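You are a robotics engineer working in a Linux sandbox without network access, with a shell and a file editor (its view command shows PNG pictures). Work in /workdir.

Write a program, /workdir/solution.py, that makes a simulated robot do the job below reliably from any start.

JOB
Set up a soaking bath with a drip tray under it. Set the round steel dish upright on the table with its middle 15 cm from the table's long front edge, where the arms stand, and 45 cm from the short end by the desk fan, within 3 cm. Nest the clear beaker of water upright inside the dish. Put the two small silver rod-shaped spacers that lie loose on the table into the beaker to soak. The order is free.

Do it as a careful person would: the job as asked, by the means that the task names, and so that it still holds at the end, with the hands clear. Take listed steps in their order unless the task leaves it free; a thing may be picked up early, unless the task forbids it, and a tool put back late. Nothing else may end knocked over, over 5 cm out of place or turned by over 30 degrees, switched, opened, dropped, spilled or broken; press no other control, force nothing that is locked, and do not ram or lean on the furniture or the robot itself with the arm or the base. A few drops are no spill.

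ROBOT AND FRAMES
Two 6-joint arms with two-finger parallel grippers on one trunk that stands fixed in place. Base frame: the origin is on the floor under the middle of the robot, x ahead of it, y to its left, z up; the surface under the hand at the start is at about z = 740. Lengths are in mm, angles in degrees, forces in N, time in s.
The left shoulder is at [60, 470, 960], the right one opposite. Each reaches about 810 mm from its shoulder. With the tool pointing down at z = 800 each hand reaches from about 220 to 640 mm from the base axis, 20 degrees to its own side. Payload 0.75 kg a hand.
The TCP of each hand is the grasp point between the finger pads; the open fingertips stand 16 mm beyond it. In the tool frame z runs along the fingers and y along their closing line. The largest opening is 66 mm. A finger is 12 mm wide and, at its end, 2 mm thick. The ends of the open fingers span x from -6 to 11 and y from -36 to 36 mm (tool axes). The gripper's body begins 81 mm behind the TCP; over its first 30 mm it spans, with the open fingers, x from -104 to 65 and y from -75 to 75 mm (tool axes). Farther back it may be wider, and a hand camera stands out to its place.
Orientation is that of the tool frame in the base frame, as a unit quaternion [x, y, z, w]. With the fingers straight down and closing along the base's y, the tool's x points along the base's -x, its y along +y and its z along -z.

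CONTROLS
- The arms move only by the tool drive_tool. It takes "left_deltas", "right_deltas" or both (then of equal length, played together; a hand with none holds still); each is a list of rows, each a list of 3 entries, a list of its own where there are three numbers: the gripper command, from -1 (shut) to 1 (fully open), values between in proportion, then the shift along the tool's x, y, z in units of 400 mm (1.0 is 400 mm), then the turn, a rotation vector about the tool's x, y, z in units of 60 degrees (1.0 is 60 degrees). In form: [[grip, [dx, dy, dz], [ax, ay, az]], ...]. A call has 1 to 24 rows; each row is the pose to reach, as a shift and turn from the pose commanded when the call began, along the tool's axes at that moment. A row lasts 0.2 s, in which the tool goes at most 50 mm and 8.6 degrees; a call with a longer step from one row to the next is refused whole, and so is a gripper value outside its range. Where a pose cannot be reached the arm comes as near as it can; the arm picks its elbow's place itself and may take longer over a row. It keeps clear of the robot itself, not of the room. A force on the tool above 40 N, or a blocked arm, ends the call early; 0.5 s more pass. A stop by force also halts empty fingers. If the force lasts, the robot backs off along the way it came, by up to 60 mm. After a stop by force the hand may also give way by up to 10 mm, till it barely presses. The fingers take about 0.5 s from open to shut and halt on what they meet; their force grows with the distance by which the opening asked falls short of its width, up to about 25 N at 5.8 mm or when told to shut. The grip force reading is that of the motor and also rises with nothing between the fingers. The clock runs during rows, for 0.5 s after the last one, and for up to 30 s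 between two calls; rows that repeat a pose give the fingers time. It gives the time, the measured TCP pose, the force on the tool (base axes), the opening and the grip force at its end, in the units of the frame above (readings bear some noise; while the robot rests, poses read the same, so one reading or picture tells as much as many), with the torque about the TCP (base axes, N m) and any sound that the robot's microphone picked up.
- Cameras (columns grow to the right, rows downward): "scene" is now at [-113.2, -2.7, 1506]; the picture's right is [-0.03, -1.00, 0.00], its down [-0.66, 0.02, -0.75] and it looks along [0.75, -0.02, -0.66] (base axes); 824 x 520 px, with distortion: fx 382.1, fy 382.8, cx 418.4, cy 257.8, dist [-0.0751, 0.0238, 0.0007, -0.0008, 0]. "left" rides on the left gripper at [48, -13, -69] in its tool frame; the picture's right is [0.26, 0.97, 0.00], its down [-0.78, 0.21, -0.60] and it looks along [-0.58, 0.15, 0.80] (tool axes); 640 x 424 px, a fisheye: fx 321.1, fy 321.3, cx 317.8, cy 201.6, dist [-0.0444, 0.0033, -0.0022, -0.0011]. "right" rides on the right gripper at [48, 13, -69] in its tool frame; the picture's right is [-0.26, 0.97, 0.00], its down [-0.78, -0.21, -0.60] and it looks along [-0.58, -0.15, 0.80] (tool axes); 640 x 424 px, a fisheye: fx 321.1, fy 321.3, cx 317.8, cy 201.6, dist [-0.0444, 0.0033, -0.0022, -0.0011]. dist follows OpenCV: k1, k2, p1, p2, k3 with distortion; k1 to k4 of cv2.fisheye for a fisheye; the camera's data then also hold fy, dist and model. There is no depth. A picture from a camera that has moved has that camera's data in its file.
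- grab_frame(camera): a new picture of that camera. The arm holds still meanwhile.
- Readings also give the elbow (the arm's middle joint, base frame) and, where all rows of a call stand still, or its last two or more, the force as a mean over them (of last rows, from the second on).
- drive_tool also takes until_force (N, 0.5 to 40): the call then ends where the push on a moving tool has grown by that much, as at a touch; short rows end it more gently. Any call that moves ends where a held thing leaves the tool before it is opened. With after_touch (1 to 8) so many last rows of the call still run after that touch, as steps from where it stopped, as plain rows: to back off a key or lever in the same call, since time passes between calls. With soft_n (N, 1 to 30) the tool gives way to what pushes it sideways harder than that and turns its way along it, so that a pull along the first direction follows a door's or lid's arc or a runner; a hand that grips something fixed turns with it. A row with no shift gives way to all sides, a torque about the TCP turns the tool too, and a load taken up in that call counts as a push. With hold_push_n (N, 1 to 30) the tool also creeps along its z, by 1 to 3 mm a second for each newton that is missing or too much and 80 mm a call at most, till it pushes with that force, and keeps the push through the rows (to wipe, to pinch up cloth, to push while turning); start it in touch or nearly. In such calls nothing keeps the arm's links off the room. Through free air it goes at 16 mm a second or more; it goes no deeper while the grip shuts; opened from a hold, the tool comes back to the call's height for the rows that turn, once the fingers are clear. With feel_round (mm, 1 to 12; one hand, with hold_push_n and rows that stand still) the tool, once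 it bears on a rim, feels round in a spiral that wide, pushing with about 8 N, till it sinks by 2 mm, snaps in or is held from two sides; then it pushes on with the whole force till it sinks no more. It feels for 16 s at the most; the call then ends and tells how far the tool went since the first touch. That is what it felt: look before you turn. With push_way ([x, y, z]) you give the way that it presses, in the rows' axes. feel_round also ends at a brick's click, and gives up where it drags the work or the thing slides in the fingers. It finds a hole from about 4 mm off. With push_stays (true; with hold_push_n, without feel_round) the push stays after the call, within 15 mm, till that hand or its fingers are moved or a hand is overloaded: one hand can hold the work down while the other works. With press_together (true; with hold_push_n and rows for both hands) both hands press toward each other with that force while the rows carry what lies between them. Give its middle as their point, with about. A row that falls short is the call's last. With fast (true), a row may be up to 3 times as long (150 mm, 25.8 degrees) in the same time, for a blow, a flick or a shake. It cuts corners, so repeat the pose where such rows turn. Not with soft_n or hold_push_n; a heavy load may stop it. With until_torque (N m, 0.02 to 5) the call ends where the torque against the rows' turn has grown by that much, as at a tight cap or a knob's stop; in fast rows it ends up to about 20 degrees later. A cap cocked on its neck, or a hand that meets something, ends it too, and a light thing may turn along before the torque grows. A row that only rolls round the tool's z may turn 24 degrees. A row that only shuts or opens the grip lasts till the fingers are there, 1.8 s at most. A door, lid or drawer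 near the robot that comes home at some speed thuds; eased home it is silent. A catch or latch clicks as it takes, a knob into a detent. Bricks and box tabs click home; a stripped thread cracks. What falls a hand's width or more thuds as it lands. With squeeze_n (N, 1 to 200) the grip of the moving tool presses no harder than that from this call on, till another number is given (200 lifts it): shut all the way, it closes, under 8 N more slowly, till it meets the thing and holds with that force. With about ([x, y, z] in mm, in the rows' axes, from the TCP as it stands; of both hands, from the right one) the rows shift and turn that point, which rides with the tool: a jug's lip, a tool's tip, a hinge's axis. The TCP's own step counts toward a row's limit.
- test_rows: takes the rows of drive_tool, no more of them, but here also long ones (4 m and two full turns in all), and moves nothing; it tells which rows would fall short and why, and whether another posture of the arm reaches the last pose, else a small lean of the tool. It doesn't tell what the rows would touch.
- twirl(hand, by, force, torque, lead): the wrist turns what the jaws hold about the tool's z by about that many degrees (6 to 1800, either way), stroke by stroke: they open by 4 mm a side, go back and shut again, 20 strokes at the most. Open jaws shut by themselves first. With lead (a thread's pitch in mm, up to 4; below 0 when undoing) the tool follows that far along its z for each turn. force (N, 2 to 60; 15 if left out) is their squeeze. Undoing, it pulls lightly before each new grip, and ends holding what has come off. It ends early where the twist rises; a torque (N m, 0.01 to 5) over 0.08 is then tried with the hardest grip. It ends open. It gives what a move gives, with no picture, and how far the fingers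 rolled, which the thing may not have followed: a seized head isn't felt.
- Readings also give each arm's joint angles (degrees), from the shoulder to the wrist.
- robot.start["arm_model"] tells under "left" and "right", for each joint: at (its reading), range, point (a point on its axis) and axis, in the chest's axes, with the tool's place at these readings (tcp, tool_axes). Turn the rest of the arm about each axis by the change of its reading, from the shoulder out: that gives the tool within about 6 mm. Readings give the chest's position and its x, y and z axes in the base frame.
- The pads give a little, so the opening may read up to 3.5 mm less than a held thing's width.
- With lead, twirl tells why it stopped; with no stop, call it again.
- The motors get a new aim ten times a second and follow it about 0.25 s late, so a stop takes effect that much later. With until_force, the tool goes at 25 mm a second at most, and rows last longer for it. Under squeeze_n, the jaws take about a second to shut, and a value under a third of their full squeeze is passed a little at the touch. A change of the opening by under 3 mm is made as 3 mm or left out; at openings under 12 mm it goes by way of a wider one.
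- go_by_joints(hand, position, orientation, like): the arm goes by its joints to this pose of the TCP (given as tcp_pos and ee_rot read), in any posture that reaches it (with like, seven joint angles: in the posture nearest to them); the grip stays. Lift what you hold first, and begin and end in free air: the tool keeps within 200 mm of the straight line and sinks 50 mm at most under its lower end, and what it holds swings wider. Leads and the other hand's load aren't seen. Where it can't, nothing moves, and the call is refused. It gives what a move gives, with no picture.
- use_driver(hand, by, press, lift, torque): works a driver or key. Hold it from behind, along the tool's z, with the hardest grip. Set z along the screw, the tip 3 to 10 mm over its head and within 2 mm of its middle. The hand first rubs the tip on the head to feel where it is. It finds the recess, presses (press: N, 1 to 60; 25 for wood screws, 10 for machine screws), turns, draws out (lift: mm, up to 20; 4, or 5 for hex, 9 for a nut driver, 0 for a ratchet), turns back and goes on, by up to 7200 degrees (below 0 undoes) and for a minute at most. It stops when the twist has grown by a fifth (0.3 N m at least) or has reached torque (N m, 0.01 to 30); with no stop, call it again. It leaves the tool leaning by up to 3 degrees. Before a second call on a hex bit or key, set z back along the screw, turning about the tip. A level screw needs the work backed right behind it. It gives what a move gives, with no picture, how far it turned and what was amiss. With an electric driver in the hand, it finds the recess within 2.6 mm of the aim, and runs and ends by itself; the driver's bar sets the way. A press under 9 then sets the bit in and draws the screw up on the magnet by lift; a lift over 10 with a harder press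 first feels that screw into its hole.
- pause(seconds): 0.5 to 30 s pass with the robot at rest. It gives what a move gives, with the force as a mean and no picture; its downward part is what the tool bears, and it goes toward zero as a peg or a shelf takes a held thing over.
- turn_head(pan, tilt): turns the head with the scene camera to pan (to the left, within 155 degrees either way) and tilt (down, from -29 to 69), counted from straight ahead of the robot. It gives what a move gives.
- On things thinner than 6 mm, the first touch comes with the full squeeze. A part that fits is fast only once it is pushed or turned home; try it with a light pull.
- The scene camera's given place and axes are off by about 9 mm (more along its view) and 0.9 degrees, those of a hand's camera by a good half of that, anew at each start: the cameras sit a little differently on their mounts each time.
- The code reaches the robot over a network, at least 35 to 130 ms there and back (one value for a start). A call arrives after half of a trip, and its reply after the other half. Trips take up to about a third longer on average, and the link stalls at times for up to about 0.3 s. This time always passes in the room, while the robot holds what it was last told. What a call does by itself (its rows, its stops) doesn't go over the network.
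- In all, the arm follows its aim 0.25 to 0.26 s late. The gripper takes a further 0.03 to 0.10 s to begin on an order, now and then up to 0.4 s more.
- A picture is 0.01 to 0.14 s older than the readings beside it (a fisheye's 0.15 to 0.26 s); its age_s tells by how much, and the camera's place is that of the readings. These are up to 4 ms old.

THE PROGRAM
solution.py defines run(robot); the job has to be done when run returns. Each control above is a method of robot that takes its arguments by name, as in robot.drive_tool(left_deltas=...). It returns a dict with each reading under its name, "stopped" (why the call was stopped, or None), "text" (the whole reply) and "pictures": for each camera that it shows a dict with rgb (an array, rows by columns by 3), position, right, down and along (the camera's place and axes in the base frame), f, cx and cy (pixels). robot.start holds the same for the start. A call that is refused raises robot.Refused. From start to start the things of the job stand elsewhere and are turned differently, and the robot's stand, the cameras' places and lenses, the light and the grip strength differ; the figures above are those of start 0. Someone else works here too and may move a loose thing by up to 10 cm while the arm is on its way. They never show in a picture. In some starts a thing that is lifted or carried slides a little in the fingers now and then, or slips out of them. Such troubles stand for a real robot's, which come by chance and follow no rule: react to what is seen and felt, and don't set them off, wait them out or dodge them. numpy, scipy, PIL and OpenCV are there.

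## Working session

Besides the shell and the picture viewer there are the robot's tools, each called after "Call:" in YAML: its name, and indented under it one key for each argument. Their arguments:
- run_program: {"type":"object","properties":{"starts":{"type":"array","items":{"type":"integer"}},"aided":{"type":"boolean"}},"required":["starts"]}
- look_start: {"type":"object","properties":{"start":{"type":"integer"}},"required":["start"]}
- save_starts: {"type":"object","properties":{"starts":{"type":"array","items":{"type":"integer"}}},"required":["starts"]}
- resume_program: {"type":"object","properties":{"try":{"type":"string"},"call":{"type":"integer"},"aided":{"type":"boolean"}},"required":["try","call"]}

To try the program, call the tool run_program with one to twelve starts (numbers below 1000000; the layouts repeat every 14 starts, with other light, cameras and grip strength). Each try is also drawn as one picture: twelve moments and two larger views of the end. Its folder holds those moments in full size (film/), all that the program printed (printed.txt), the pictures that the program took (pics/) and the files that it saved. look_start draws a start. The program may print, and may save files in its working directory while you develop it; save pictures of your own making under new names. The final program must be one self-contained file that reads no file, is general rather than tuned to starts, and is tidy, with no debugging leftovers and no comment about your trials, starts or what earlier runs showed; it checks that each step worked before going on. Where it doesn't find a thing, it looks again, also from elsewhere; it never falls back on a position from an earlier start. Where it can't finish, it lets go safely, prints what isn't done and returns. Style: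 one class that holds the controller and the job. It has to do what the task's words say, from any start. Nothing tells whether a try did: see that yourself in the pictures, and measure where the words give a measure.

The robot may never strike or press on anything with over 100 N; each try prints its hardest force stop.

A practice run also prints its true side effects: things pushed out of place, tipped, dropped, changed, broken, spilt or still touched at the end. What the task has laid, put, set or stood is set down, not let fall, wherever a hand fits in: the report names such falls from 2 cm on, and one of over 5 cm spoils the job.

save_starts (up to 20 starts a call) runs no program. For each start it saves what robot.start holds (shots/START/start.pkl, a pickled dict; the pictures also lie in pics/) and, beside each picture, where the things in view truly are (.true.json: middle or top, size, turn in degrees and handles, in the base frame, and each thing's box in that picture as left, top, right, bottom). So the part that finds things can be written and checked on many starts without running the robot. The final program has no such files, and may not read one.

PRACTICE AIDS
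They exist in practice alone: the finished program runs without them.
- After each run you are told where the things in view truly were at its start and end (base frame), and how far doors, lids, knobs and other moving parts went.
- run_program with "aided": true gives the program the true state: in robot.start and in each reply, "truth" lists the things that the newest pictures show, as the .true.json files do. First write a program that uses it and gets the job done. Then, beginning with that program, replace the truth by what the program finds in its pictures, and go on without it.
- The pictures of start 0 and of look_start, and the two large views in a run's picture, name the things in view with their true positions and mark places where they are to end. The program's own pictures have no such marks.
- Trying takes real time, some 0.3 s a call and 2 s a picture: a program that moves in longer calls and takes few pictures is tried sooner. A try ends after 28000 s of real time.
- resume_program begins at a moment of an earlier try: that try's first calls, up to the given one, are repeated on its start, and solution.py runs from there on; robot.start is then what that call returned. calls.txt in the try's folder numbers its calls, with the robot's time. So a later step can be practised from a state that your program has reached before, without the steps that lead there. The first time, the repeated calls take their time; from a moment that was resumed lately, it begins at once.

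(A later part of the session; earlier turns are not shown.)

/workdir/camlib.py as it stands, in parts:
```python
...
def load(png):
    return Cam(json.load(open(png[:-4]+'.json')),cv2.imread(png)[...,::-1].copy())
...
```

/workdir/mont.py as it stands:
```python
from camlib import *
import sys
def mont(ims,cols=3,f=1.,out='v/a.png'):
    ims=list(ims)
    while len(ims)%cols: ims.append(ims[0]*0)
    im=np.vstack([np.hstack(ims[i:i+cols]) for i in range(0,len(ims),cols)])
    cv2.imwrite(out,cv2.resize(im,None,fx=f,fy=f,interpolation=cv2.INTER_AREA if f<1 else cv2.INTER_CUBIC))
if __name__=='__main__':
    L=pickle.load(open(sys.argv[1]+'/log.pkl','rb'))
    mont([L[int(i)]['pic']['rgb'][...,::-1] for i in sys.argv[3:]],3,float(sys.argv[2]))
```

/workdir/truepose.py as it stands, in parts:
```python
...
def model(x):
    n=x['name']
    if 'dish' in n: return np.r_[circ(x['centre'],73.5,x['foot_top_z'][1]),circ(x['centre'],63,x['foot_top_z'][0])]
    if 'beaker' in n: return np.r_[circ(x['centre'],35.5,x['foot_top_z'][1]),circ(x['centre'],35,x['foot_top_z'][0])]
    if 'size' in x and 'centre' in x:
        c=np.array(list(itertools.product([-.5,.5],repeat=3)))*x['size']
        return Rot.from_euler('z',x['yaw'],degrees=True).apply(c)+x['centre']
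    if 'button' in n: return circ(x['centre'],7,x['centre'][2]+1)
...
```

```bash
mkdir -p /workdir/src; cd /workdir; cat > src/a_head.py <<'E'
"""Set up a soaking bath: dish at its place, beaker in the dish, two spacers in the beaker.

Lengths are in mm and angles in degrees. Each arm first calibrates its wrist and its camera from
a few pictures; every grasp and every release is then aimed with that arm's own camera.
"""
from types import SimpleNamespace

import cv2
import numpy as np
from scipy import ndimage, signal
from scipy.optimize import least_squares
from scipy.spatial.transform import Rotation

# The job.
FROM_FRONT, FROM_END = 150.0, 450.0
SPACER_COUNT = 2
TABLE_Z = 740.0

# The things: rim radius, rim height over the foot, and the dish's floor over its foot.
DISH_RADIUS, DISH_HEIGHT, DISH_FLOOR = 73.0, 42.0, 14.0
BEAKER_RADIUS, BEAKER_HEIGHT = 35.0, 95.0
SPACER_LENGTH, SPACER_WIDTH = 20.0, 5.5

# The robot.
SIDE = {"left": 1.0, "right": -1.0}
JOINTS = [0, 1, 3, 4, 5, 6]
FULL_GAP = 66.0
TIP = 16.0                                   # the fingertips stand this far beyond the TCP
APEX = np.array([9.5, 1.0, TIP])             # fingertip corner next to the camera; y from the pad
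LEAD_UP = np.array([0.15, 0.45, 0.40, 0.0, 0.0, 0.2])        # command ahead of a rising joint
LEAD_DOWN = np.array([-0.15, -1.30, -0.35, 0.0, -0.3, -0.2])  # and of a falling one
ELBOW_LEAST = 34.0                           # a straighter elbow is too near its singularity
UP = np.array([0.0, 0.0, 1.0])


class Trouble(Exception):
    """A step did not work; the job looks again and goes on from what it sees."""


E
cat > src/b_geom.py <<'E'
# ---------------------------------------------------------------- geometry

def turn(degrees):
    """Rotation matrix of a rotation vector given in degrees."""
    return cv2.Rodrigues(np.radians(np.asarray(degrees, float)))[0]


def turn_of(matrix):
    return np.degrees(Rotation.from_matrix(matrix).as_rotvec())


def heading(degrees):
    return np.array([np.cos(np.radians(degrees)), np.sin(np.radians(degrees)), 0.0])


def bearing(vector):
    return float(np.degrees(np.arctan2(vector[1], vector[0])))


def wrapped(degrees, period=360.0):
    return (degrees + period / 2) % period - period / 2


def apart(a, b):
    """Distance as seen from above."""
    return float(np.hypot(a[0] - b[0], a[1] - b[1]))


def at_height(point, z):
    return np.array([point[0], point[1], z], float)


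def pointing(yaw=0.0, lean=0.0, toward=0.0):
    """Tool axes: fingers down, the camera facing `yaw`, the tips swung out by `lean` `toward`."""
    return turn(heading(toward - 90.0) * lean) @ turn(UP * yaw) @ np.diag([-1.0, 1.0, -1.0])


def circle(centre, radius, count=72):
    angles = np.linspace(0, 2 * np.pi, count, endpoint=False)
    return centre + radius * np.stack([np.cos(angles), np.sin(angles), 0 * angles], -1)


def forward(arm, joints):
    """TCP, tool axes, joint axes and joint points that the motors would read at these joints."""
    rot, shift, axes, points = np.eye(3), np.zeros(3), [], []
    for axis, point, angle in zip(arm.axes, arm.points, joints - arm.zero):
        axes.append(rot @ axis)
        points.append(rot @ point + shift)
        step = turn(axis * angle)
        shift = shift + rot @ (point - step @ point)
        rot = rot @ step
    return rot @ arm.tcp + shift, rot @ arm.tool, np.array(axes), np.array(points)


def inverse(arm, pos, rot, joints, twist=(0.0, 0.0, 0.0)):
    """Joints near the given ones for a pose, with the wrist joints off by `twist`; else None."""
    joints = np.array(joints, float)
    for _ in range(40):
        tcp, tool, axes, points = forward(arm, joints)
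        miss = np.r_[pos - tcp, 3.0 * turn_of(rot @ (turn(twist @ axes[3:]) @ tool).T)]
        if np.abs(miss).max() < 0.02:
            return joints
        jacobian = np.r_[np.radians(np.cross(axes, tcp - points)).T, 3.0 * axes.T]
        step = np.linalg.solve(jacobian.T @ jacobian + 1e-3 * np.eye(6), jacobian.T @ miss)
        joints += step * min(1.0, 25.0 / np.abs(step).max())
    return None


def project(view, points):
    """Pixels of points in the base frame."""
    x, y, z = np.moveaxis((np.asarray(points, float) - view.pos) @ view.axes, -1, 0)
    if view.fisheye:
        radial = np.hypot(x, y) + 1e-9
        angle = np.arctan2(radial, z)
        scale = angle * np.polyval(np.r_[view.dist[3::-1], 1.0], np.minimum(angle, 1.5) ** 2) / radial
        u, v = x * scale, y * scale
    else:
        k1, k2, p1, p2, k3 = view.dist
        x, y = x / np.maximum(z, 1.0), y / np.maximum(z, 1.0)
        r2 = np.minimum(x * x + y * y, 4.0)
        scale = 1 + r2 * (k1 + r2 * (k2 + r2 * k3))
        u = x * scale + 2 * p1 * x * y + p2 * (r2 + 2 * x * x)
        v = y * scale + p1 * (r2 + 2 * y * y) + 2 * p2 * x * y
    return np.stack([u, v], -1) * view.matrix.diagonal()[:2] + view.matrix[:2, 2]


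def rays(view, pixels):
    """Unit directions, in the base frame, of pixels."""
    undistort = cv2.fisheye.undistortPoints if view.fisheye else cv2.undistortPoints
    flat = undistort(np.asarray(pixels, float).reshape(-1, 1, 2), view.matrix, view.dist).reshape(-1, 2)
    out = np.c_[flat, np.ones(len(flat))] @ view.axes.T
    return out / np.linalg.norm(out, axis=1, keepdims=True)


def sample(view, image, points):
    """Values of an image of this view at a two-dimensional array of points."""
    pixels = project(view, points).astype(np.float32)
    return cv2.remap(image, pixels[..., 0], pixels[..., 1], cv2.INTER_LINEAR)


def grid(low, high, z, step):
    """Points of a level rectangle, with x along the first index and y along the second."""
    x, y = np.meshgrid(np.arange(low[0], high[0], step), np.arange(low[1], high[1], step), indexing="ij")
    return np.stack([x, y, np.full_like(x, z, dtype=float)], -1)


E
cat > src/c_calib.py <<'E'
# ---------------------------------------------------------------- self-calibration

def matched_rays(views):
    """For each pair of views, the rays to the features of the room that both show."""
    sift, matcher, found, pairs = cv2.SIFT_create(1500, contrastThreshold=0.02), cv2.BFMatcher(), [], []
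    for view in views:
        keys, marks = sift.detectAndCompute(view.grey.astype(np.uint8), (view.clear > 0.5).astype(np.uint8))
        found.append((np.array([key.pt for key in keys]) - 0.25, marks))
    for i, (spots_i, marks_i) in enumerate(found):
        for j, (spots_j, marks_j) in enumerate(found[:i]):
            if min(len(spots_i), len(spots_j)) < 10:
                continue
            good = [(a.queryIdx, a.trainIdx) for a, b in matcher.knnMatch(marks_i, marks_j, k=2)
                    if a.distance < 0.72 * b.distance
                    and np.linalg.norm(spots_i[a.queryIdx] - spots_j[a.trainIdx]) > 6]
            if len(good) >= 12:
                first, second = np.array(good).T
                pairs.append((i, j, rays(views[i], spots_i[first]), rays(views[j], spots_j[second])))
    return pairs


def wrist_twist(views):
    """The wrist joints' remaining offsets, from how the room shifts as the hand moves; or None."""
    pairs = matched_rays(views)

    def misses(x):
        slack = x[3:].reshape(-1, 6)
        turns = [turn(x[:3] @ view.wrist + 0.2 * s[:3]) for view, s in zip(views, slack)]
        places = [view.tcp + t @ (view.pos - view.tcp) + 0.7 * s[3:] for view, t, s in zip(views, turns, slack)]
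        out = []
        for i, j, first, second in pairs:
            normal = np.cross(places[i] - places[j], first @ turns[i].T)
            normal /= np.linalg.norm(normal, axis=1, keepdims=True)
            out.append((normal * (second @ turns[j].T)).sum(1) / 0.002)
        return np.concatenate(out)

    if len(pairs) < 3:
        return None
    x = np.zeros(3 + 6 * len(views))
    prior = np.r_[np.full(3, 1 / 6.0), np.ones(len(x) - 3)]
    for reach in (25.0, 10.0, 4.0, 2.0, 1.2, 1.2):
        weights = 1 / (1 + (misses(x) / reach) ** 2)
        x = least_squares(lambda y: np.r_[weights * misses(y), prior * y], x, max_nfev=6).x
    return x[:3] if (np.abs(misses(x)) < 1.5).sum() >= 60 else None


def mount_shift(views):
    """How far the camera sits from its given place, in tool axes, from the fingertips; or None."""
    view = views[-1]
    brightest = np.max([v.grey / np.percentile(v.grey, 90) for v in views], 0).astype(np.float32)
    apexes = [APEX * [1, side, 1] + [0, side * view.gap / 2, 0] for side in (-1, 1)]

    def pixels(points):
        return project(view, view.tcp + np.asarray(points) @ view.tool.T)

    seen = []
    for apex in apexes:
        expected, ahead, behind = pixels([apex, apex + UP, apex * [1, 1.012, 1]])
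        corner = np.round(expected).astype(int) - 50
        patch = cv2.resize(brightest[corner[1]:corner[1] + 100, corner[0]:corner[0] + 100], None, fx=3, fy=3)
        dark = ndimage.binary_opening(patch < np.percentile(patch, [8, 85]).mean(), np.ones((3, 3)))
        labels, count = ndimage.label(dark)
        if count == 0:
            return None
        spots = np.argwhere(labels == np.bincount(labels[dark]).argmax())[:, ::-1]
        seen.append(corner + (spots[np.argmax(spots @ (ahead - behind))] + 0.5) / 3 - 0.5)
    fit = least_squares(lambda shift: (pixels(apexes - shift) - seen).ravel(), np.zeros(3))
    return fit.x if np.abs(fit.fun).max() < 2.0 and np.linalg.norm(fit.x) < 30.0 else None


def finger_points(side, gap):
    """Points along the edges of one finger, in tool axes."""
    levels = [(TIP, -1.0, 10.0, 2.0), (-44.0, -21.0, 27.0, 25.0), (-62.0, -27.0, 32.0, 27.0), (-81.0, -24.0, 26.0, 24.0)]
    corners = np.array([[[x, side * (gap / 2 + y), z] for x in (back, front) for y in (0.0, thick)]
                        for z, back, front, thick in levels])
    return np.concatenate([np.linspace(a, b, 7).reshape(-1, 3) for a, b in zip(corners, corners[1:])])


def clear_of_fingers(view):
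    """Mask of the part of a hand camera's picture that shows the room."""
    rows, columns = np.indices(view.grey.shape)
    clear = (np.hypot(columns - view.matrix[0, 2], rows - view.matrix[1, 2]) < 312).astype(np.uint8)
    for side in (-1, 1):
        outline = project(view, view.tcp + finger_points(side, view.gap) @ view.tool.T)
        cv2.fillConvexPoly(clear, cv2.convexHull(np.round(outline).astype(np.int32)), 0)
    return cv2.erode(clear, np.ones((7, 7), np.uint8), borderValue=0).astype(np.float32)


E
cat > src/e_ctrl.py <<'E'
class SoakingBath:
    """The controller of both arms and the job."""

    def __init__(self, robot):
        self.robot = robot
        self.reading = dict(robot.start)
        self.arms = {hand: self.new_arm(hand) for hand in SIDE}
        self.table = None           # the table's front left corner and the directions of its edges
        self.dish = None            # middle of the dish's rim
        self.beaker = None          # middle of the beaker's rim
        self.spout = None           # bearing of the beaker's spout
        self.soaking = 0            # spacers that lie in the beaker

    # ------------------------------------------------------------ controller

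    def new_arm(self, hand):
        model = self.reading["arm_model"][hand]
        chest, origin = np.array(self.reading["chest axes"]).T, np.array(self.reading["chest position"])
        axes = np.array(model["axis"])[JOINTS] @ chest.T
        return SimpleNamespace(
            axes=axes / np.linalg.norm(axes, axis=1, keepdims=True),
            points=np.array(model["point"])[JOINTS] @ chest.T + origin,
            zero=np.array(model["at"])[JOINTS], limits=np.array(model["range"])[JOINTS],
            tcp=chest @ model["tcp"] + origin,
            tool=Rotation.from_matrix(chest @ np.array(model["tool_axes"]).T).as_matrix(),
            command=self.read_pose(hand), grip=1.0, leads={1: LEAD_UP.copy(), -1: LEAD_DOWN.copy()},
            twist=np.zeros(3), mount=np.zeros(3), table_z=TABLE_Z)

    def read_pose(self, hand):
        return (np.array(self.reading[hand + "_tcp_pos"], float),
                Rotation.from_quat(self.reading[hand + "_ee_rot"]).as_matrix())

    def joints(self, hand):
        rounded = np.array(self.reading[hand + "_joint angles"], float)[JOINTS]
        exact = inverse(self.arms[hand], *self.read_pose(hand), rounded)
        return rounded if exact is None else exact

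    def pose(self, hand):
        """The TCP and the tool's true axes."""
        arm = self.arms[hand]
        pos, rot = self.read_pose(hand)
        return pos, turn(arm.twist @ forward(arm, self.joints(hand))[2][3:]) @ rot

    def gap(self, hand):
        return self.reading[hand + "_finger_gap"]

    def posture(self, hand, pos, rot):
        """The joints for a pose that the arm reaches at ease, else None."""
        arm = self.arms[hand]
        wrist = pos - rot[:, 2] * np.linalg.norm(arm.tcp - arm.points[4])
        links = np.linalg.norm(np.diff(arm.points[[1, 2, 4]], axis=0), axis=1).sum()
        if np.linalg.norm(wrist - arm.points[1]) > links:
            return None
        joints = inverse(arm, pos, rot, arm.zero, arm.twist)
        if joints is None:
            return None
        joints = wrapped(joints)
        within = (joints > arm.limits[:, 0] + 5).all() and (joints < arm.limits[:, 1] - 5).all()
        return joints if within and joints[2] > ELBOW_LEAST and abs(joints[3]) < 70 else None

    def drive(self, hand, aims):
        """Play commanded poses, split where a step is too long. False if the robot cut them short."""
        arm = self.arms[hand]
        steps, (pos, rot) = [], arm.command
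        for next_pos, next_rot in aims:
            swing = turn_of(next_rot @ rot.T)
            parts = int(max(np.linalg.norm(next_pos - pos) / 48.0, np.linalg.norm(swing) / 8.3)) + 1
            steps += [(pos + (next_pos - pos) * k / parts, turn(swing * k / parts) @ rot) for k in range(1, parts + 1)]
            pos, rot = next_pos, next_rot
        for first in range(0, len(steps), 24):
            part, (pos, rot) = steps[first:first + 24], arm.command
            rows = [[arm.grip, (rot.T @ (p - pos) / 400.0).tolist(), (turn_of(rot.T @ r) / 60.0).tolist()]
                    for p, r in part]
            reply = self.robot.drive_tool(**{hand + "_deltas": rows})
            self.reading.update(reply)
            arm.command = part[-1]
            if reply["stopped"] or "out of reach" in reply["text"]:
                arm.command = self.read_pose(hand)
                return False
        return True

    def move(self, hand, pos, rot=None, speed=200.0, gap=None, free=True):
        """Take the TCP straight to a pose, with each joint's command leading it by its friction.

        The leads are learnt from moves that are `free` of touch.
        """
        arm = self.arms[hand]
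        start, start_rot = self.pose(hand)
        joints = self.joints(hand)
        pos, rot = np.asarray(pos, float), start_rot if rot is None else rot
        goal = self.posture(hand, pos, rot)
        tool_turn = turn_of(rot @ start_rot.T) @ UP
        if goal is not None:
            by_joints = (goal - joints) @ (forward(arm, joints)[2] @ UP * [1, 0, 0, 0, 0, 1])
            tool_turn += 360.0 * round((by_joints - tool_turn) / 360.0)
        rest = turn_of(rot @ (turn(UP * tool_turn) @ start_rot).T)
        seconds = max(np.linalg.norm(pos - start) / speed, np.hypot(tool_turn, np.linalg.norm(rest)) / min(30.0, speed / 3))
        count = int(seconds / 0.2 * 1.3) + 2
        pace = np.minimum(1.0, np.minimum(np.arange(1, count + 1), np.arange(count, 0, -1)) / max(1.0, count / 4))
        commanded = inverse(arm, *arm.command, joints)
        lead = np.clip(0.0 if commanded is None else commanded - joints, *np.sort([arm.leads[-1], arm.leads[1]], 0))
        run, aims = np.zeros(6), []
        for share in np.cumsum(pace) / pace.sum():
            waypoint = start + (pos - start) * share, turn(rest * share) @ turn(UP * tool_turn * share) @ start_rot
            following = inverse(arm, *waypoint, joints, arm.twist)
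            if following is None:
                raise Trouble(f"the {hand} arm does not reach {np.round(pos)}")
            step, joints = following - joints, following
            run = np.where(step * run < 0, step, run + step)
            lead = np.where(np.abs(run) < 0.04, lead, np.where(run > 0, arm.leads[1], arm.leads[-1]))
            aims.append(forward(arm, joints + lead)[:2])
        if gap is not None:
            arm.grip = 2.0 * gap / FULL_GAP - 1.0
        if not self.drive(hand, aims + aims[-1:]):
            raise Trouble(self.reading["stopped"] or f"the {hand} arm fell short")
        if free:
            short = np.clip(joints - self.joints(hand), -0.6, 0.6)
            for way, leads in arm.leads.items():
                leads += 0.6 * short * (way * run > 0.4)

    def settle(self, hand, pos, rot=None, speed=200.0, gap=None, within=1.5):
        """Move, and correct what the soft joints leave."""
        rot = self.pose(hand)[1] if rot is None else rot
        for _ in range(3):
            self.move(hand, pos, rot, speed, gap)
            if np.abs(self.pose(hand)[0] - pos).max() < within:
                break

    def set_gap(self, hand, gap):
        arm = self.arms[hand]
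        arm.grip = 2.0 * gap / FULL_GAP - 1.0
        self.drive(hand, [arm.command] * 2)

    def look(self, camera):
        """A new picture, with the camera's calibrated pose."""
        picture = self.robot.grab_frame(camera=camera)["pictures"][camera]
        rgb = picture["rgb"].astype(np.float32)
        view = SimpleNamespace(
            rgb=rgb, grey=rgb.mean(2), pos=np.array(picture["position"], float),
            axes=Rotation.from_matrix(np.array([picture[k] for k in ("right", "down", "along")]).T).as_matrix(),
            matrix=np.array([[picture["f"], 0, picture["cx"]], [0, picture["fy"], picture["cy"]], [0, 0, 1.0]]),
            dist=np.array(picture["dist"], float), fisheye=picture["model"] == "fisheye",
            clear=np.ones(rgb.shape[:2], np.float32), table_z=TABLE_Z)
        if camera in self.arms:
            arm = self.arms[camera]
            view.tcp, view.tool = self.pose(camera)
            view.wrist, view.gap, view.table_z = forward(arm, self.joints(camera))[2][3:], self.gap(camera), arm.table_z
            correction = turn(arm.twist @ view.wrist)
            view.pos = view.tcp + correction @ (view.pos - view.tcp) + view.tool @ arm.mount
            view.axes = correction @ view.axes
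            view.clear = clear_of_fingers(view)
        return view

    def park(self, hand):
        pos, _ = self.pose(hand)
        if pos[2] < TABLE_Z + 170:
            self.move(hand, at_height(pos, TABLE_Z + 180))
        self.move(hand, [250.0, SIDE[hand] * 330.0, TABLE_Z + 260], pointing(), gap=FULL_GAP)

    def calibrate(self, hand):
        """Find the wrist's offsets and the camera's place from pictures along a short tour."""
        arm, views = self.arms[hand], []
        tour = [(260, 300, 270), (260, 140, 270), (370, 130, 210), (360, 290, 200), (230, 220, 200), (310, 60, 240)]
        for count, (x, y, height) in enumerate(tour, 1):
            self.move(hand, [x, SIDE[hand] * y, TABLE_Z + height], pointing(), gap=FULL_GAP)
            views.append(self.look(hand))
            if count >= 4:
                twist, mount = wrist_twist(views), mount_shift(views)
                if twist is not None and mount is not None:
                    arm.twist, arm.mount = arm.twist + twist, arm.mount + mount
                    return
        raise Trouble(f"the {hand} hand's camera could not be calibrated")

E
cat > dev/hook.py <<'E'

import pickle, time as _time, traceback
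np.set_printoptions(precision=1,suppress=True,linewidth=200)
class Dev(SoakingBath):
    def __init__(s,robot):
        s.log=[]; s.f=open('log.txt','w'); s.truth={}; s.tag=''
        grab=robot.grab_frame
        class R:
            def __getattr__(_,k): return getattr(robot,k)
            def grab_frame(_,**k):
                o=grab(**k); s.now=o.get('truth',[]); s.taken=o.get('taken'); return o
        super().__init__(R())
    def say(s,*a): print('%.1f'%s.reading['time'],*a,file=s.f,flush=True)
    def things(s,k): return [x for x in s.now if k in x['name']]
    def peek(s,*k):
        s.robot.grab_frame(camera='scene'); s.say('   TRUE',[(x['name'].split()[-1],x['centre'],x['yaw'],x['tilt']) for n in k for x in s.things(n)])
    def move(s,hand,pos,rot=None,*a,**k):
        try: super().move(hand,pos,rot,*a,**k)
        finally:
            p,R=s.pose(hand); s.say(hand[0],'move',np.array(pos,float),'err',p-pos,'' if rot is None else turn_of(R@rot.T),'gap',s.gap(hand),'F',s.reading[hand+'_wrist_force'],s.reading['stopped'] or '')
    def look(s,c):
        v=super().look(c); d=dict(vars(v)); d['rgb']=v.rgb.astype(np.uint8); d.pop('grey'); d['clear']=np.packbits(v.clear>.5)
        d.update(cam=c,tag=s.tag,truth=[x for x in s.now if any(k in x['name'] for k in('dish','beaker','spacer','strip'))],time=s.reading['time']); s.log.append(d); s.say('look',c,len(s.log)-1,s.tag); return v
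    def save(s): pickle.dump(s.log,open('log.pkl','wb'))
E
cat > dev/e5.py <<'E'
def run(robot):
    s=Dev(robot)
    try:
        s.park('right'); s.tag='cal'; t=_time.process_time(); s.calibrate('left'); s.park('left'); s.calibrate('right'); s.park('right')
        for h in SIDE: print(h,s.arms[h].twist,s.arms[h].mount)
        robot.turn_head(pan=0,tilt=50); s.tag='scene'; s.look('scene')
        D=np.array(s.things('dish')[0]['centre']); B=np.array(s.things('beaker')[0]['centre']); S=s.things('spacer'); T=s.things('strip')[0]['top']
        front=T[0]-135; end=T[1]+590
        s.tag='edge'
        for p in [(front+40,end-100,1000),(front+50,end-400,1000)]: s.move('left',p,pointing()); s.look('left')
        s.tag='dish'; s.move('left',at_height(D-[10,0,0],930),pointing()); s.look('left')
        a=bearing(s.arms['left'].points[1]-D); R=pointing(a-90,16,a+180); g=at_height(D,782)+heading(a)*71
        s.move('left',g-R[:,2]*80,R,gap=36); s.look('left'); s.move('left',g-R[:,2]*40,R); s.look('left'); s.park('left')
        s.tag='survey'
        for p in [(front+70,end-750,970),(front+70,end-560,970),(front+190,end-560,950),(front+190,end-750,950)]:
            if s.posture('right',np.array(p),pointing()) is not None: s.move('right',p,pointing()); s.look('right')
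        s.tag='beaker'; s.move('right',at_height(B,940),pointing()); s.look('right')
        a=bearing(s.arms['right'].points[1]-B); R=pointing(a+90)
        s.move('right',at_height(B,880)+heading(a)*34,R,gap=32); s.look('right')
        s.tag='over'; s.move('right',at_height(B,880),R,gap=5); s.look('right')
        for x in S:
            s.tag='spacer'; c=np.array(x['centre']); R=pointing(wrapped(x['yaw']-40,180)+40)
            s.move('right',at_height(s.pose('right')[0],890)); s.move('right',at_height(c,880),R,gap=22); s.look('right')
            if apart(c,B)>130: s.move('right',at_height(c,790),R); s.look('right')
        s.park('right')
    except Exception: print(traceback.format_exc()[-600:])
    s.save()
E
cat > mk.sh <<'E'
#!/bin/bash
# mk.sh [dev file]: build solution.py
cd /workdir
if [ -n "$1" ]; then cat src/[a-y]_*.py dev/hook.py $1 > solution.py; else cat src/[a-z]_*.py > solution.py; fi
cat src/[a-y]_*.py > sol.py
python3 -c "import ast;ast.parse(open('solution.py').read())"
E
chmod +x mk.sh; ./mk.sh dev/e5.py
```

```text
(no output)
```

Call:
run_program:
  starts: [5]
  aided: true

```text
start 5: the program ran to its end; ended at 80 s after 57 calls; force stops 0; side effects: none; picture: runs/006_start5/film.png
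truly, at the start (base frame, mm): steel parts dish middle [449.0, 69.0, 761.0], turned 167.0 degrees; table front strip top [435.0, -170.0, 740.0], turned -90.0 degrees; lab beaker middle [508.0, -238.0, 787.0], turned 165.0 degrees; 20 mm steel spacer middle [424.0, -248.0, 743.0], turned -22.0 degrees; 20 mm steel spacer middle [508.0, -168.0, 743.0], turned -53.0 degrees; kitchen scale tare button middle [575.0, 245.0, 759.0], slid to -0.0 (shut 0.0, open 2.0); soldering iron middle [681.0, 50.0, 778.0], turned -90.0 degrees; sponge middle [630.0, 155.0, 756.0]; cell tester button middle [606.0, -250.0, 763.0], slid to -0.0 (shut 0.0, open 2.0); soldering iron cord middle [642.0, -13.0, 748.0]; green rechargeable cell middle [583.0, -355.0, 747.0], turned -95.0 degrees; soldering iron rest middle [668.0, 50.0, 761.0], turned -90.0 degrees; green practice board middle [610.0, -120.0, 744.0], turned -84.0 degrees; orange cell tester middle [635.0, -250.0, 754.0], turned -90.0 degrees; blue rechargeable cell middle [625.0, -358.0, 747.0], turned -91.0 degrees
truly, at the end (base frame, mm): steel parts dish middle [449.0, 69.0, 761.0], turned 167.0 degrees; table front strip top [435.0, -170.0, 740.0], turned -90.0 degrees; lab beaker middle [508.0, -238.0, 787.0], turned 165.0 degrees; 20 mm steel spacer middle [424.0, -248.0, 743.0], turned -22.0 degrees; 20 mm steel spacer middle [508.0, -168.0, 743.0], turned -53.0 degrees; green rechargeable cell middle [583.0, -355.0, 747.0], turned -95.0 degrees; kitchen scale tare button middle [575.0, 245.0, 759.0], slid to -0.0 (shut 0.0, open 2.0); blue memory card middle [590.0, -440.0, 741.0], turned -98.0 degrees
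truly, parts that move: kitchen scale tare button slides from 0 (shut) to 2 (open) mm: -0 at the start, -0 to -0 on the way, -0 at the end; cell tester button slides from 0 (shut) to 2 (open) mm: -0 at the start, -0 to -0 on the way, -0 at the end; soldering station switch slides from 0 (shut) to 14 (open) mm: 0 at the start, 0 to 0 on the way, 0 at the end; soldering heat dial turns from 0 (shut) to 200 (open) degrees: 0 at the start, 0 to 0 on the way, 0 at the end; card writer button slides from 0 (shut) to 2 (open) mm: -0 at the start, -0 to -0 on the way, -0 at the end; battery pack switch slides from 0 (shut) to 14 (open) mm: 0 at the start, 0 to 0 on the way, 0 at the end
left [ 1.5 -1.2  2.3] [ 14.3   1.6 -20.6]
right [-3.4 -0.1 -0.9] [-0.3 -7.6  0.3]
```

```bash
cd /workdir; cat runs/006_start5/log.txt | grep move | cut -c1-130; cat > dv.py <<'E'
import pickle,glob,sys,numpy as np,cv2,importlib
from types import SimpleNamespace
import sol
from sol import *
from mont import mont
np.set_printoptions(precision=1,suppress=True,linewidth=200)
def views(run):
    out=[]
    for d in pickle.load(open(run+'/log.pkl','rb')):
        v=SimpleNamespace(**d); v.u8=v.rgb; v.rgb=v.rgb.astype(np.float32); v.grey=v.rgb.mean(2)
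        v.clear=np.ones_like(v.grey) if v.cam=='scene' else clear_of_fingers(v); v.run=run; v.i=len(out); out.append(v)
    return out
def tr(v,k): return [x for x in v.truth if k in x['name']]
def dots(im,U,col=(0,0,255),f=1):
    for u in np.reshape(U,(-1,2))*f:
        if np.abs(u).max()<5000: cv2.circle(im,(int(round(u[0]*8)),int(round(u[1]*8))),8,col,-1,cv2.LINE_AA,3)
def overlay(v):
    im=v.u8[...,::-1].copy()
    for x in tr(v,'dish'): dots(im,project(v,circle(at_height(x['centre'],782),73)))
    for x in tr(v,'beaker'): dots(im,project(v,circle(at_height(x['centre'],x['foot_top_z'][1]),35,30)))
    for x in tr(v,'spacer'): dots(im,project(v,[x['centre']]))
    for x in tr(v,'strip'):
        f=x['top'][0]-135; l=x['top'][1]+590
        dots(im,project(v,np.r_[np.linspace([f,l,740],[f,l-1000,740],70),np.linspace([f,l,740],[f+400,l,740],30)]))
    cv2.drawContours(im,cv2.findContours((v.clear>.5).astype(np.uint8),cv2.RETR_LIST,cv2.CHAIN_APPROX_NONE)[0],-1,(0,255,0),1)
    cv2.putText(im,f'{v.run[5:]} {v.i} {v.tag}',(5,415),0,.6,(255,255,0),2)
    return cv2.resize(im,(640,424))
if __name__=='__main__':
    V=views(sys.argv[1]); mont([overlay(V[int(i)]) for i in sys.argv[3:]],3,float(sys.argv[2]))
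E
python3 dv.py runs/006_start5 0.9 9 10 11 12 13 14 19 20 21
```

```text
2.0 r move [ 250. -330. 1000.] err [-0.4 -1.6  2.8] [ 0.3 -0.3  0.2] gap 66.1 F [9.0, 8.7, 4.5] 
4.6 l move [ 260.  300. 1010.] err [-2.3  1.8  4.3] [-1.  -0.9  0. ] gap 66.1 F [9.9, -10.0, 2.8] 
7.0 l move [ 260.  140. 1010.] err [ 0.  -0.2  2.6] [-0.5 -0.2  0.2] gap 66.1 F [-7.6, 14.4, -6.9] 
9.0 l move [370. 130. 950.] err [-2.4  0.8 -0.2] [0.  0.1 0. ] gap 66.1 F [-11.6, 13.3, -2.3] 
11.3 l move [360. 290. 940.] err [-0.4 -2.   2.9] [-0.5  0.1  0.2] gap 66.1 F [14.4, -9.6, 0.3] 
14.0 l move [ 250.  330. 1000.] err [ 0.7 -0.9  3.8] [-1.  -0.3 -0.1] gap 66.1 F [12.3, -6.4, 2.2] 
15.4 r move [ 260. -300. 1010.] err [-0.3  1.7 -0.5] [ 0.3 -0.2  0. ] gap 66.1 F [-6.9, -6.9, -6.0] 
17.6 r move [ 260. -140. 1010.] err [ 0.4 -1.7  1.3] [-0.2 -0.2 -0.2] gap 66.1 F [-6.7, -12.4, -5.3] 
19.7 r move [ 370. -130.  950.] err [ 0.7  3.3 -1.4] [ 0.  -0.2  0. ] gap 66.1 F [-11.9, -11.7, -1.5] 
21.9 r move [ 360. -290.  940.] err [ 0.5  1.1 -3.1] [0.2 0.2 0. ] gap 66.1 F [12.4, 7.8, 0.1] 
24.6 r move [ 250. -330. 1000.] err [-1.9  0.1  0.9] [ 0.4 -0.7  0.2] gap 66.1 F [11.7, 5.8, 1.7] 
27.4 l move [ 340.  320. 1000.] err [ 0.4  3.4 -0.9] [-0.5  0.1 -0. ] gap 66.1 F [-12.0, 5.8, -4.4] 
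30.4 l move [ 350.   20. 1000.] err [-0.3 -2.1  0.4] [ 0.3 -0.5  0.1] gap 66.1 F [-16.6, 28.8, -10.8] 
32.5 l move [439.  69. 930.] err [-1.7 -4.1  2.9] [-0.1 -0.1  0.2] gap 66.1 F [-14.6, 15.2, -1.6] 
35.7 l move [384.2 135.8 858.9] err [ 0.5 -0.4 -4.5] [ 0.3  0.2 -0.1] gap 36.1 F [13.5, -14.1, -3.7] 
37.2 l move [391.9 127.9 820.5] err [ 2.3 -3.7  6.9] [-1.1 -0.7  0.4] gap 36.1 F [-10.5, 11.6, 2.1] 
39.0 l move [394.2 124.2 920. ] err [ 0.5 -2.8 -4.6]  gap 36.1 F [0.0, 1.5, -9.5] 
42.2 l move [ 250.  330. 1000.] err [-0.7  1.2  1.1] [-0.8 -0.8 -0. ] gap 66.1 F [10.5, -7.3, 2.2] 
44.2 r move [ 370. -330.  970.] err [-2.8 -0.2  1.1] [ 0.4  0.1 -0.1] gap 66.1 F [-12.0, -4.0, -1.8] 
46.6 r move [ 370. -140.  970.] err [ 1.4 -1.  -0.7] [ 0.   0.2 -0.1] gap 66.1 F [-12.3, -12.5, -4.3] 
48.5 r move [ 490. -140.  950.] err [-1.5  0.8 -0.5] [-0.4  0.5 -0.1] gap 66.1 F [-22.5, -16.0, -4.5] 
50.9 r move [ 490. -330.  950.] err [ 0.8  0.7 -5.7] [-0.   0.7 -0.1] gap 66.1 F [19.9, 6.4, 0.8] 
52.8 r move [ 508. -238.  940.] err [-0.3 -2.1 -1.5] [ 0.   0.1 -0.2] gap 66.1 F [-19.0, -9.2, -3.0] 
56.7 r move [ 477.8 -253.6  880. ] err [-0.1  0.7 -3.8] [-0.2  0.6  0.3] gap 31.9 F [15.4, 7.4, -1.9] 
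58.1 r move [ 508. -238.  880.] err [-0.9  0.3  0. ] [ 0.   0.3 -0.1] gap 5.9 F [-12.7, -5.4, 1.0] 
59.4 r move [ 507.1 -237.7  890. ] err [ 0.2 -0.5 -3. ]  gap 5.9 F [0.1, 0.5, -8.5] 
62.2 r move [ 424. -248.  880.] err [0.1 0.6 2.4] [ 0.2 -0.2 -0.3] gap 22.1 F [15.4, 8.1, -1.9] 
63.4 r move [ 424.1 -247.4  890. ] err [-0.2  0.  -0.5]  gap 22.1 F [0.3, 0.4, -8.8] 
71.6 r move [ 508. -168.  880.] err [-1.2 -0.1  0.8] [-0.  -0.1 -0.3] gap 22.1 F [-18.8, -13.9, -1.5] 
73.0 r move [ 506.8 -168.1  920. ] err [ 0.2 -0.3 -2.7]  gap 22.1 F [1.4, -0.3, -7.4] 
80.2 r move [ 250. -330. 1000.] err [-1.  -0.2  4.7] [ 1.  -1.3 -0.1] gap 66.1 F [11.0, 7.5, 2.7] 
```

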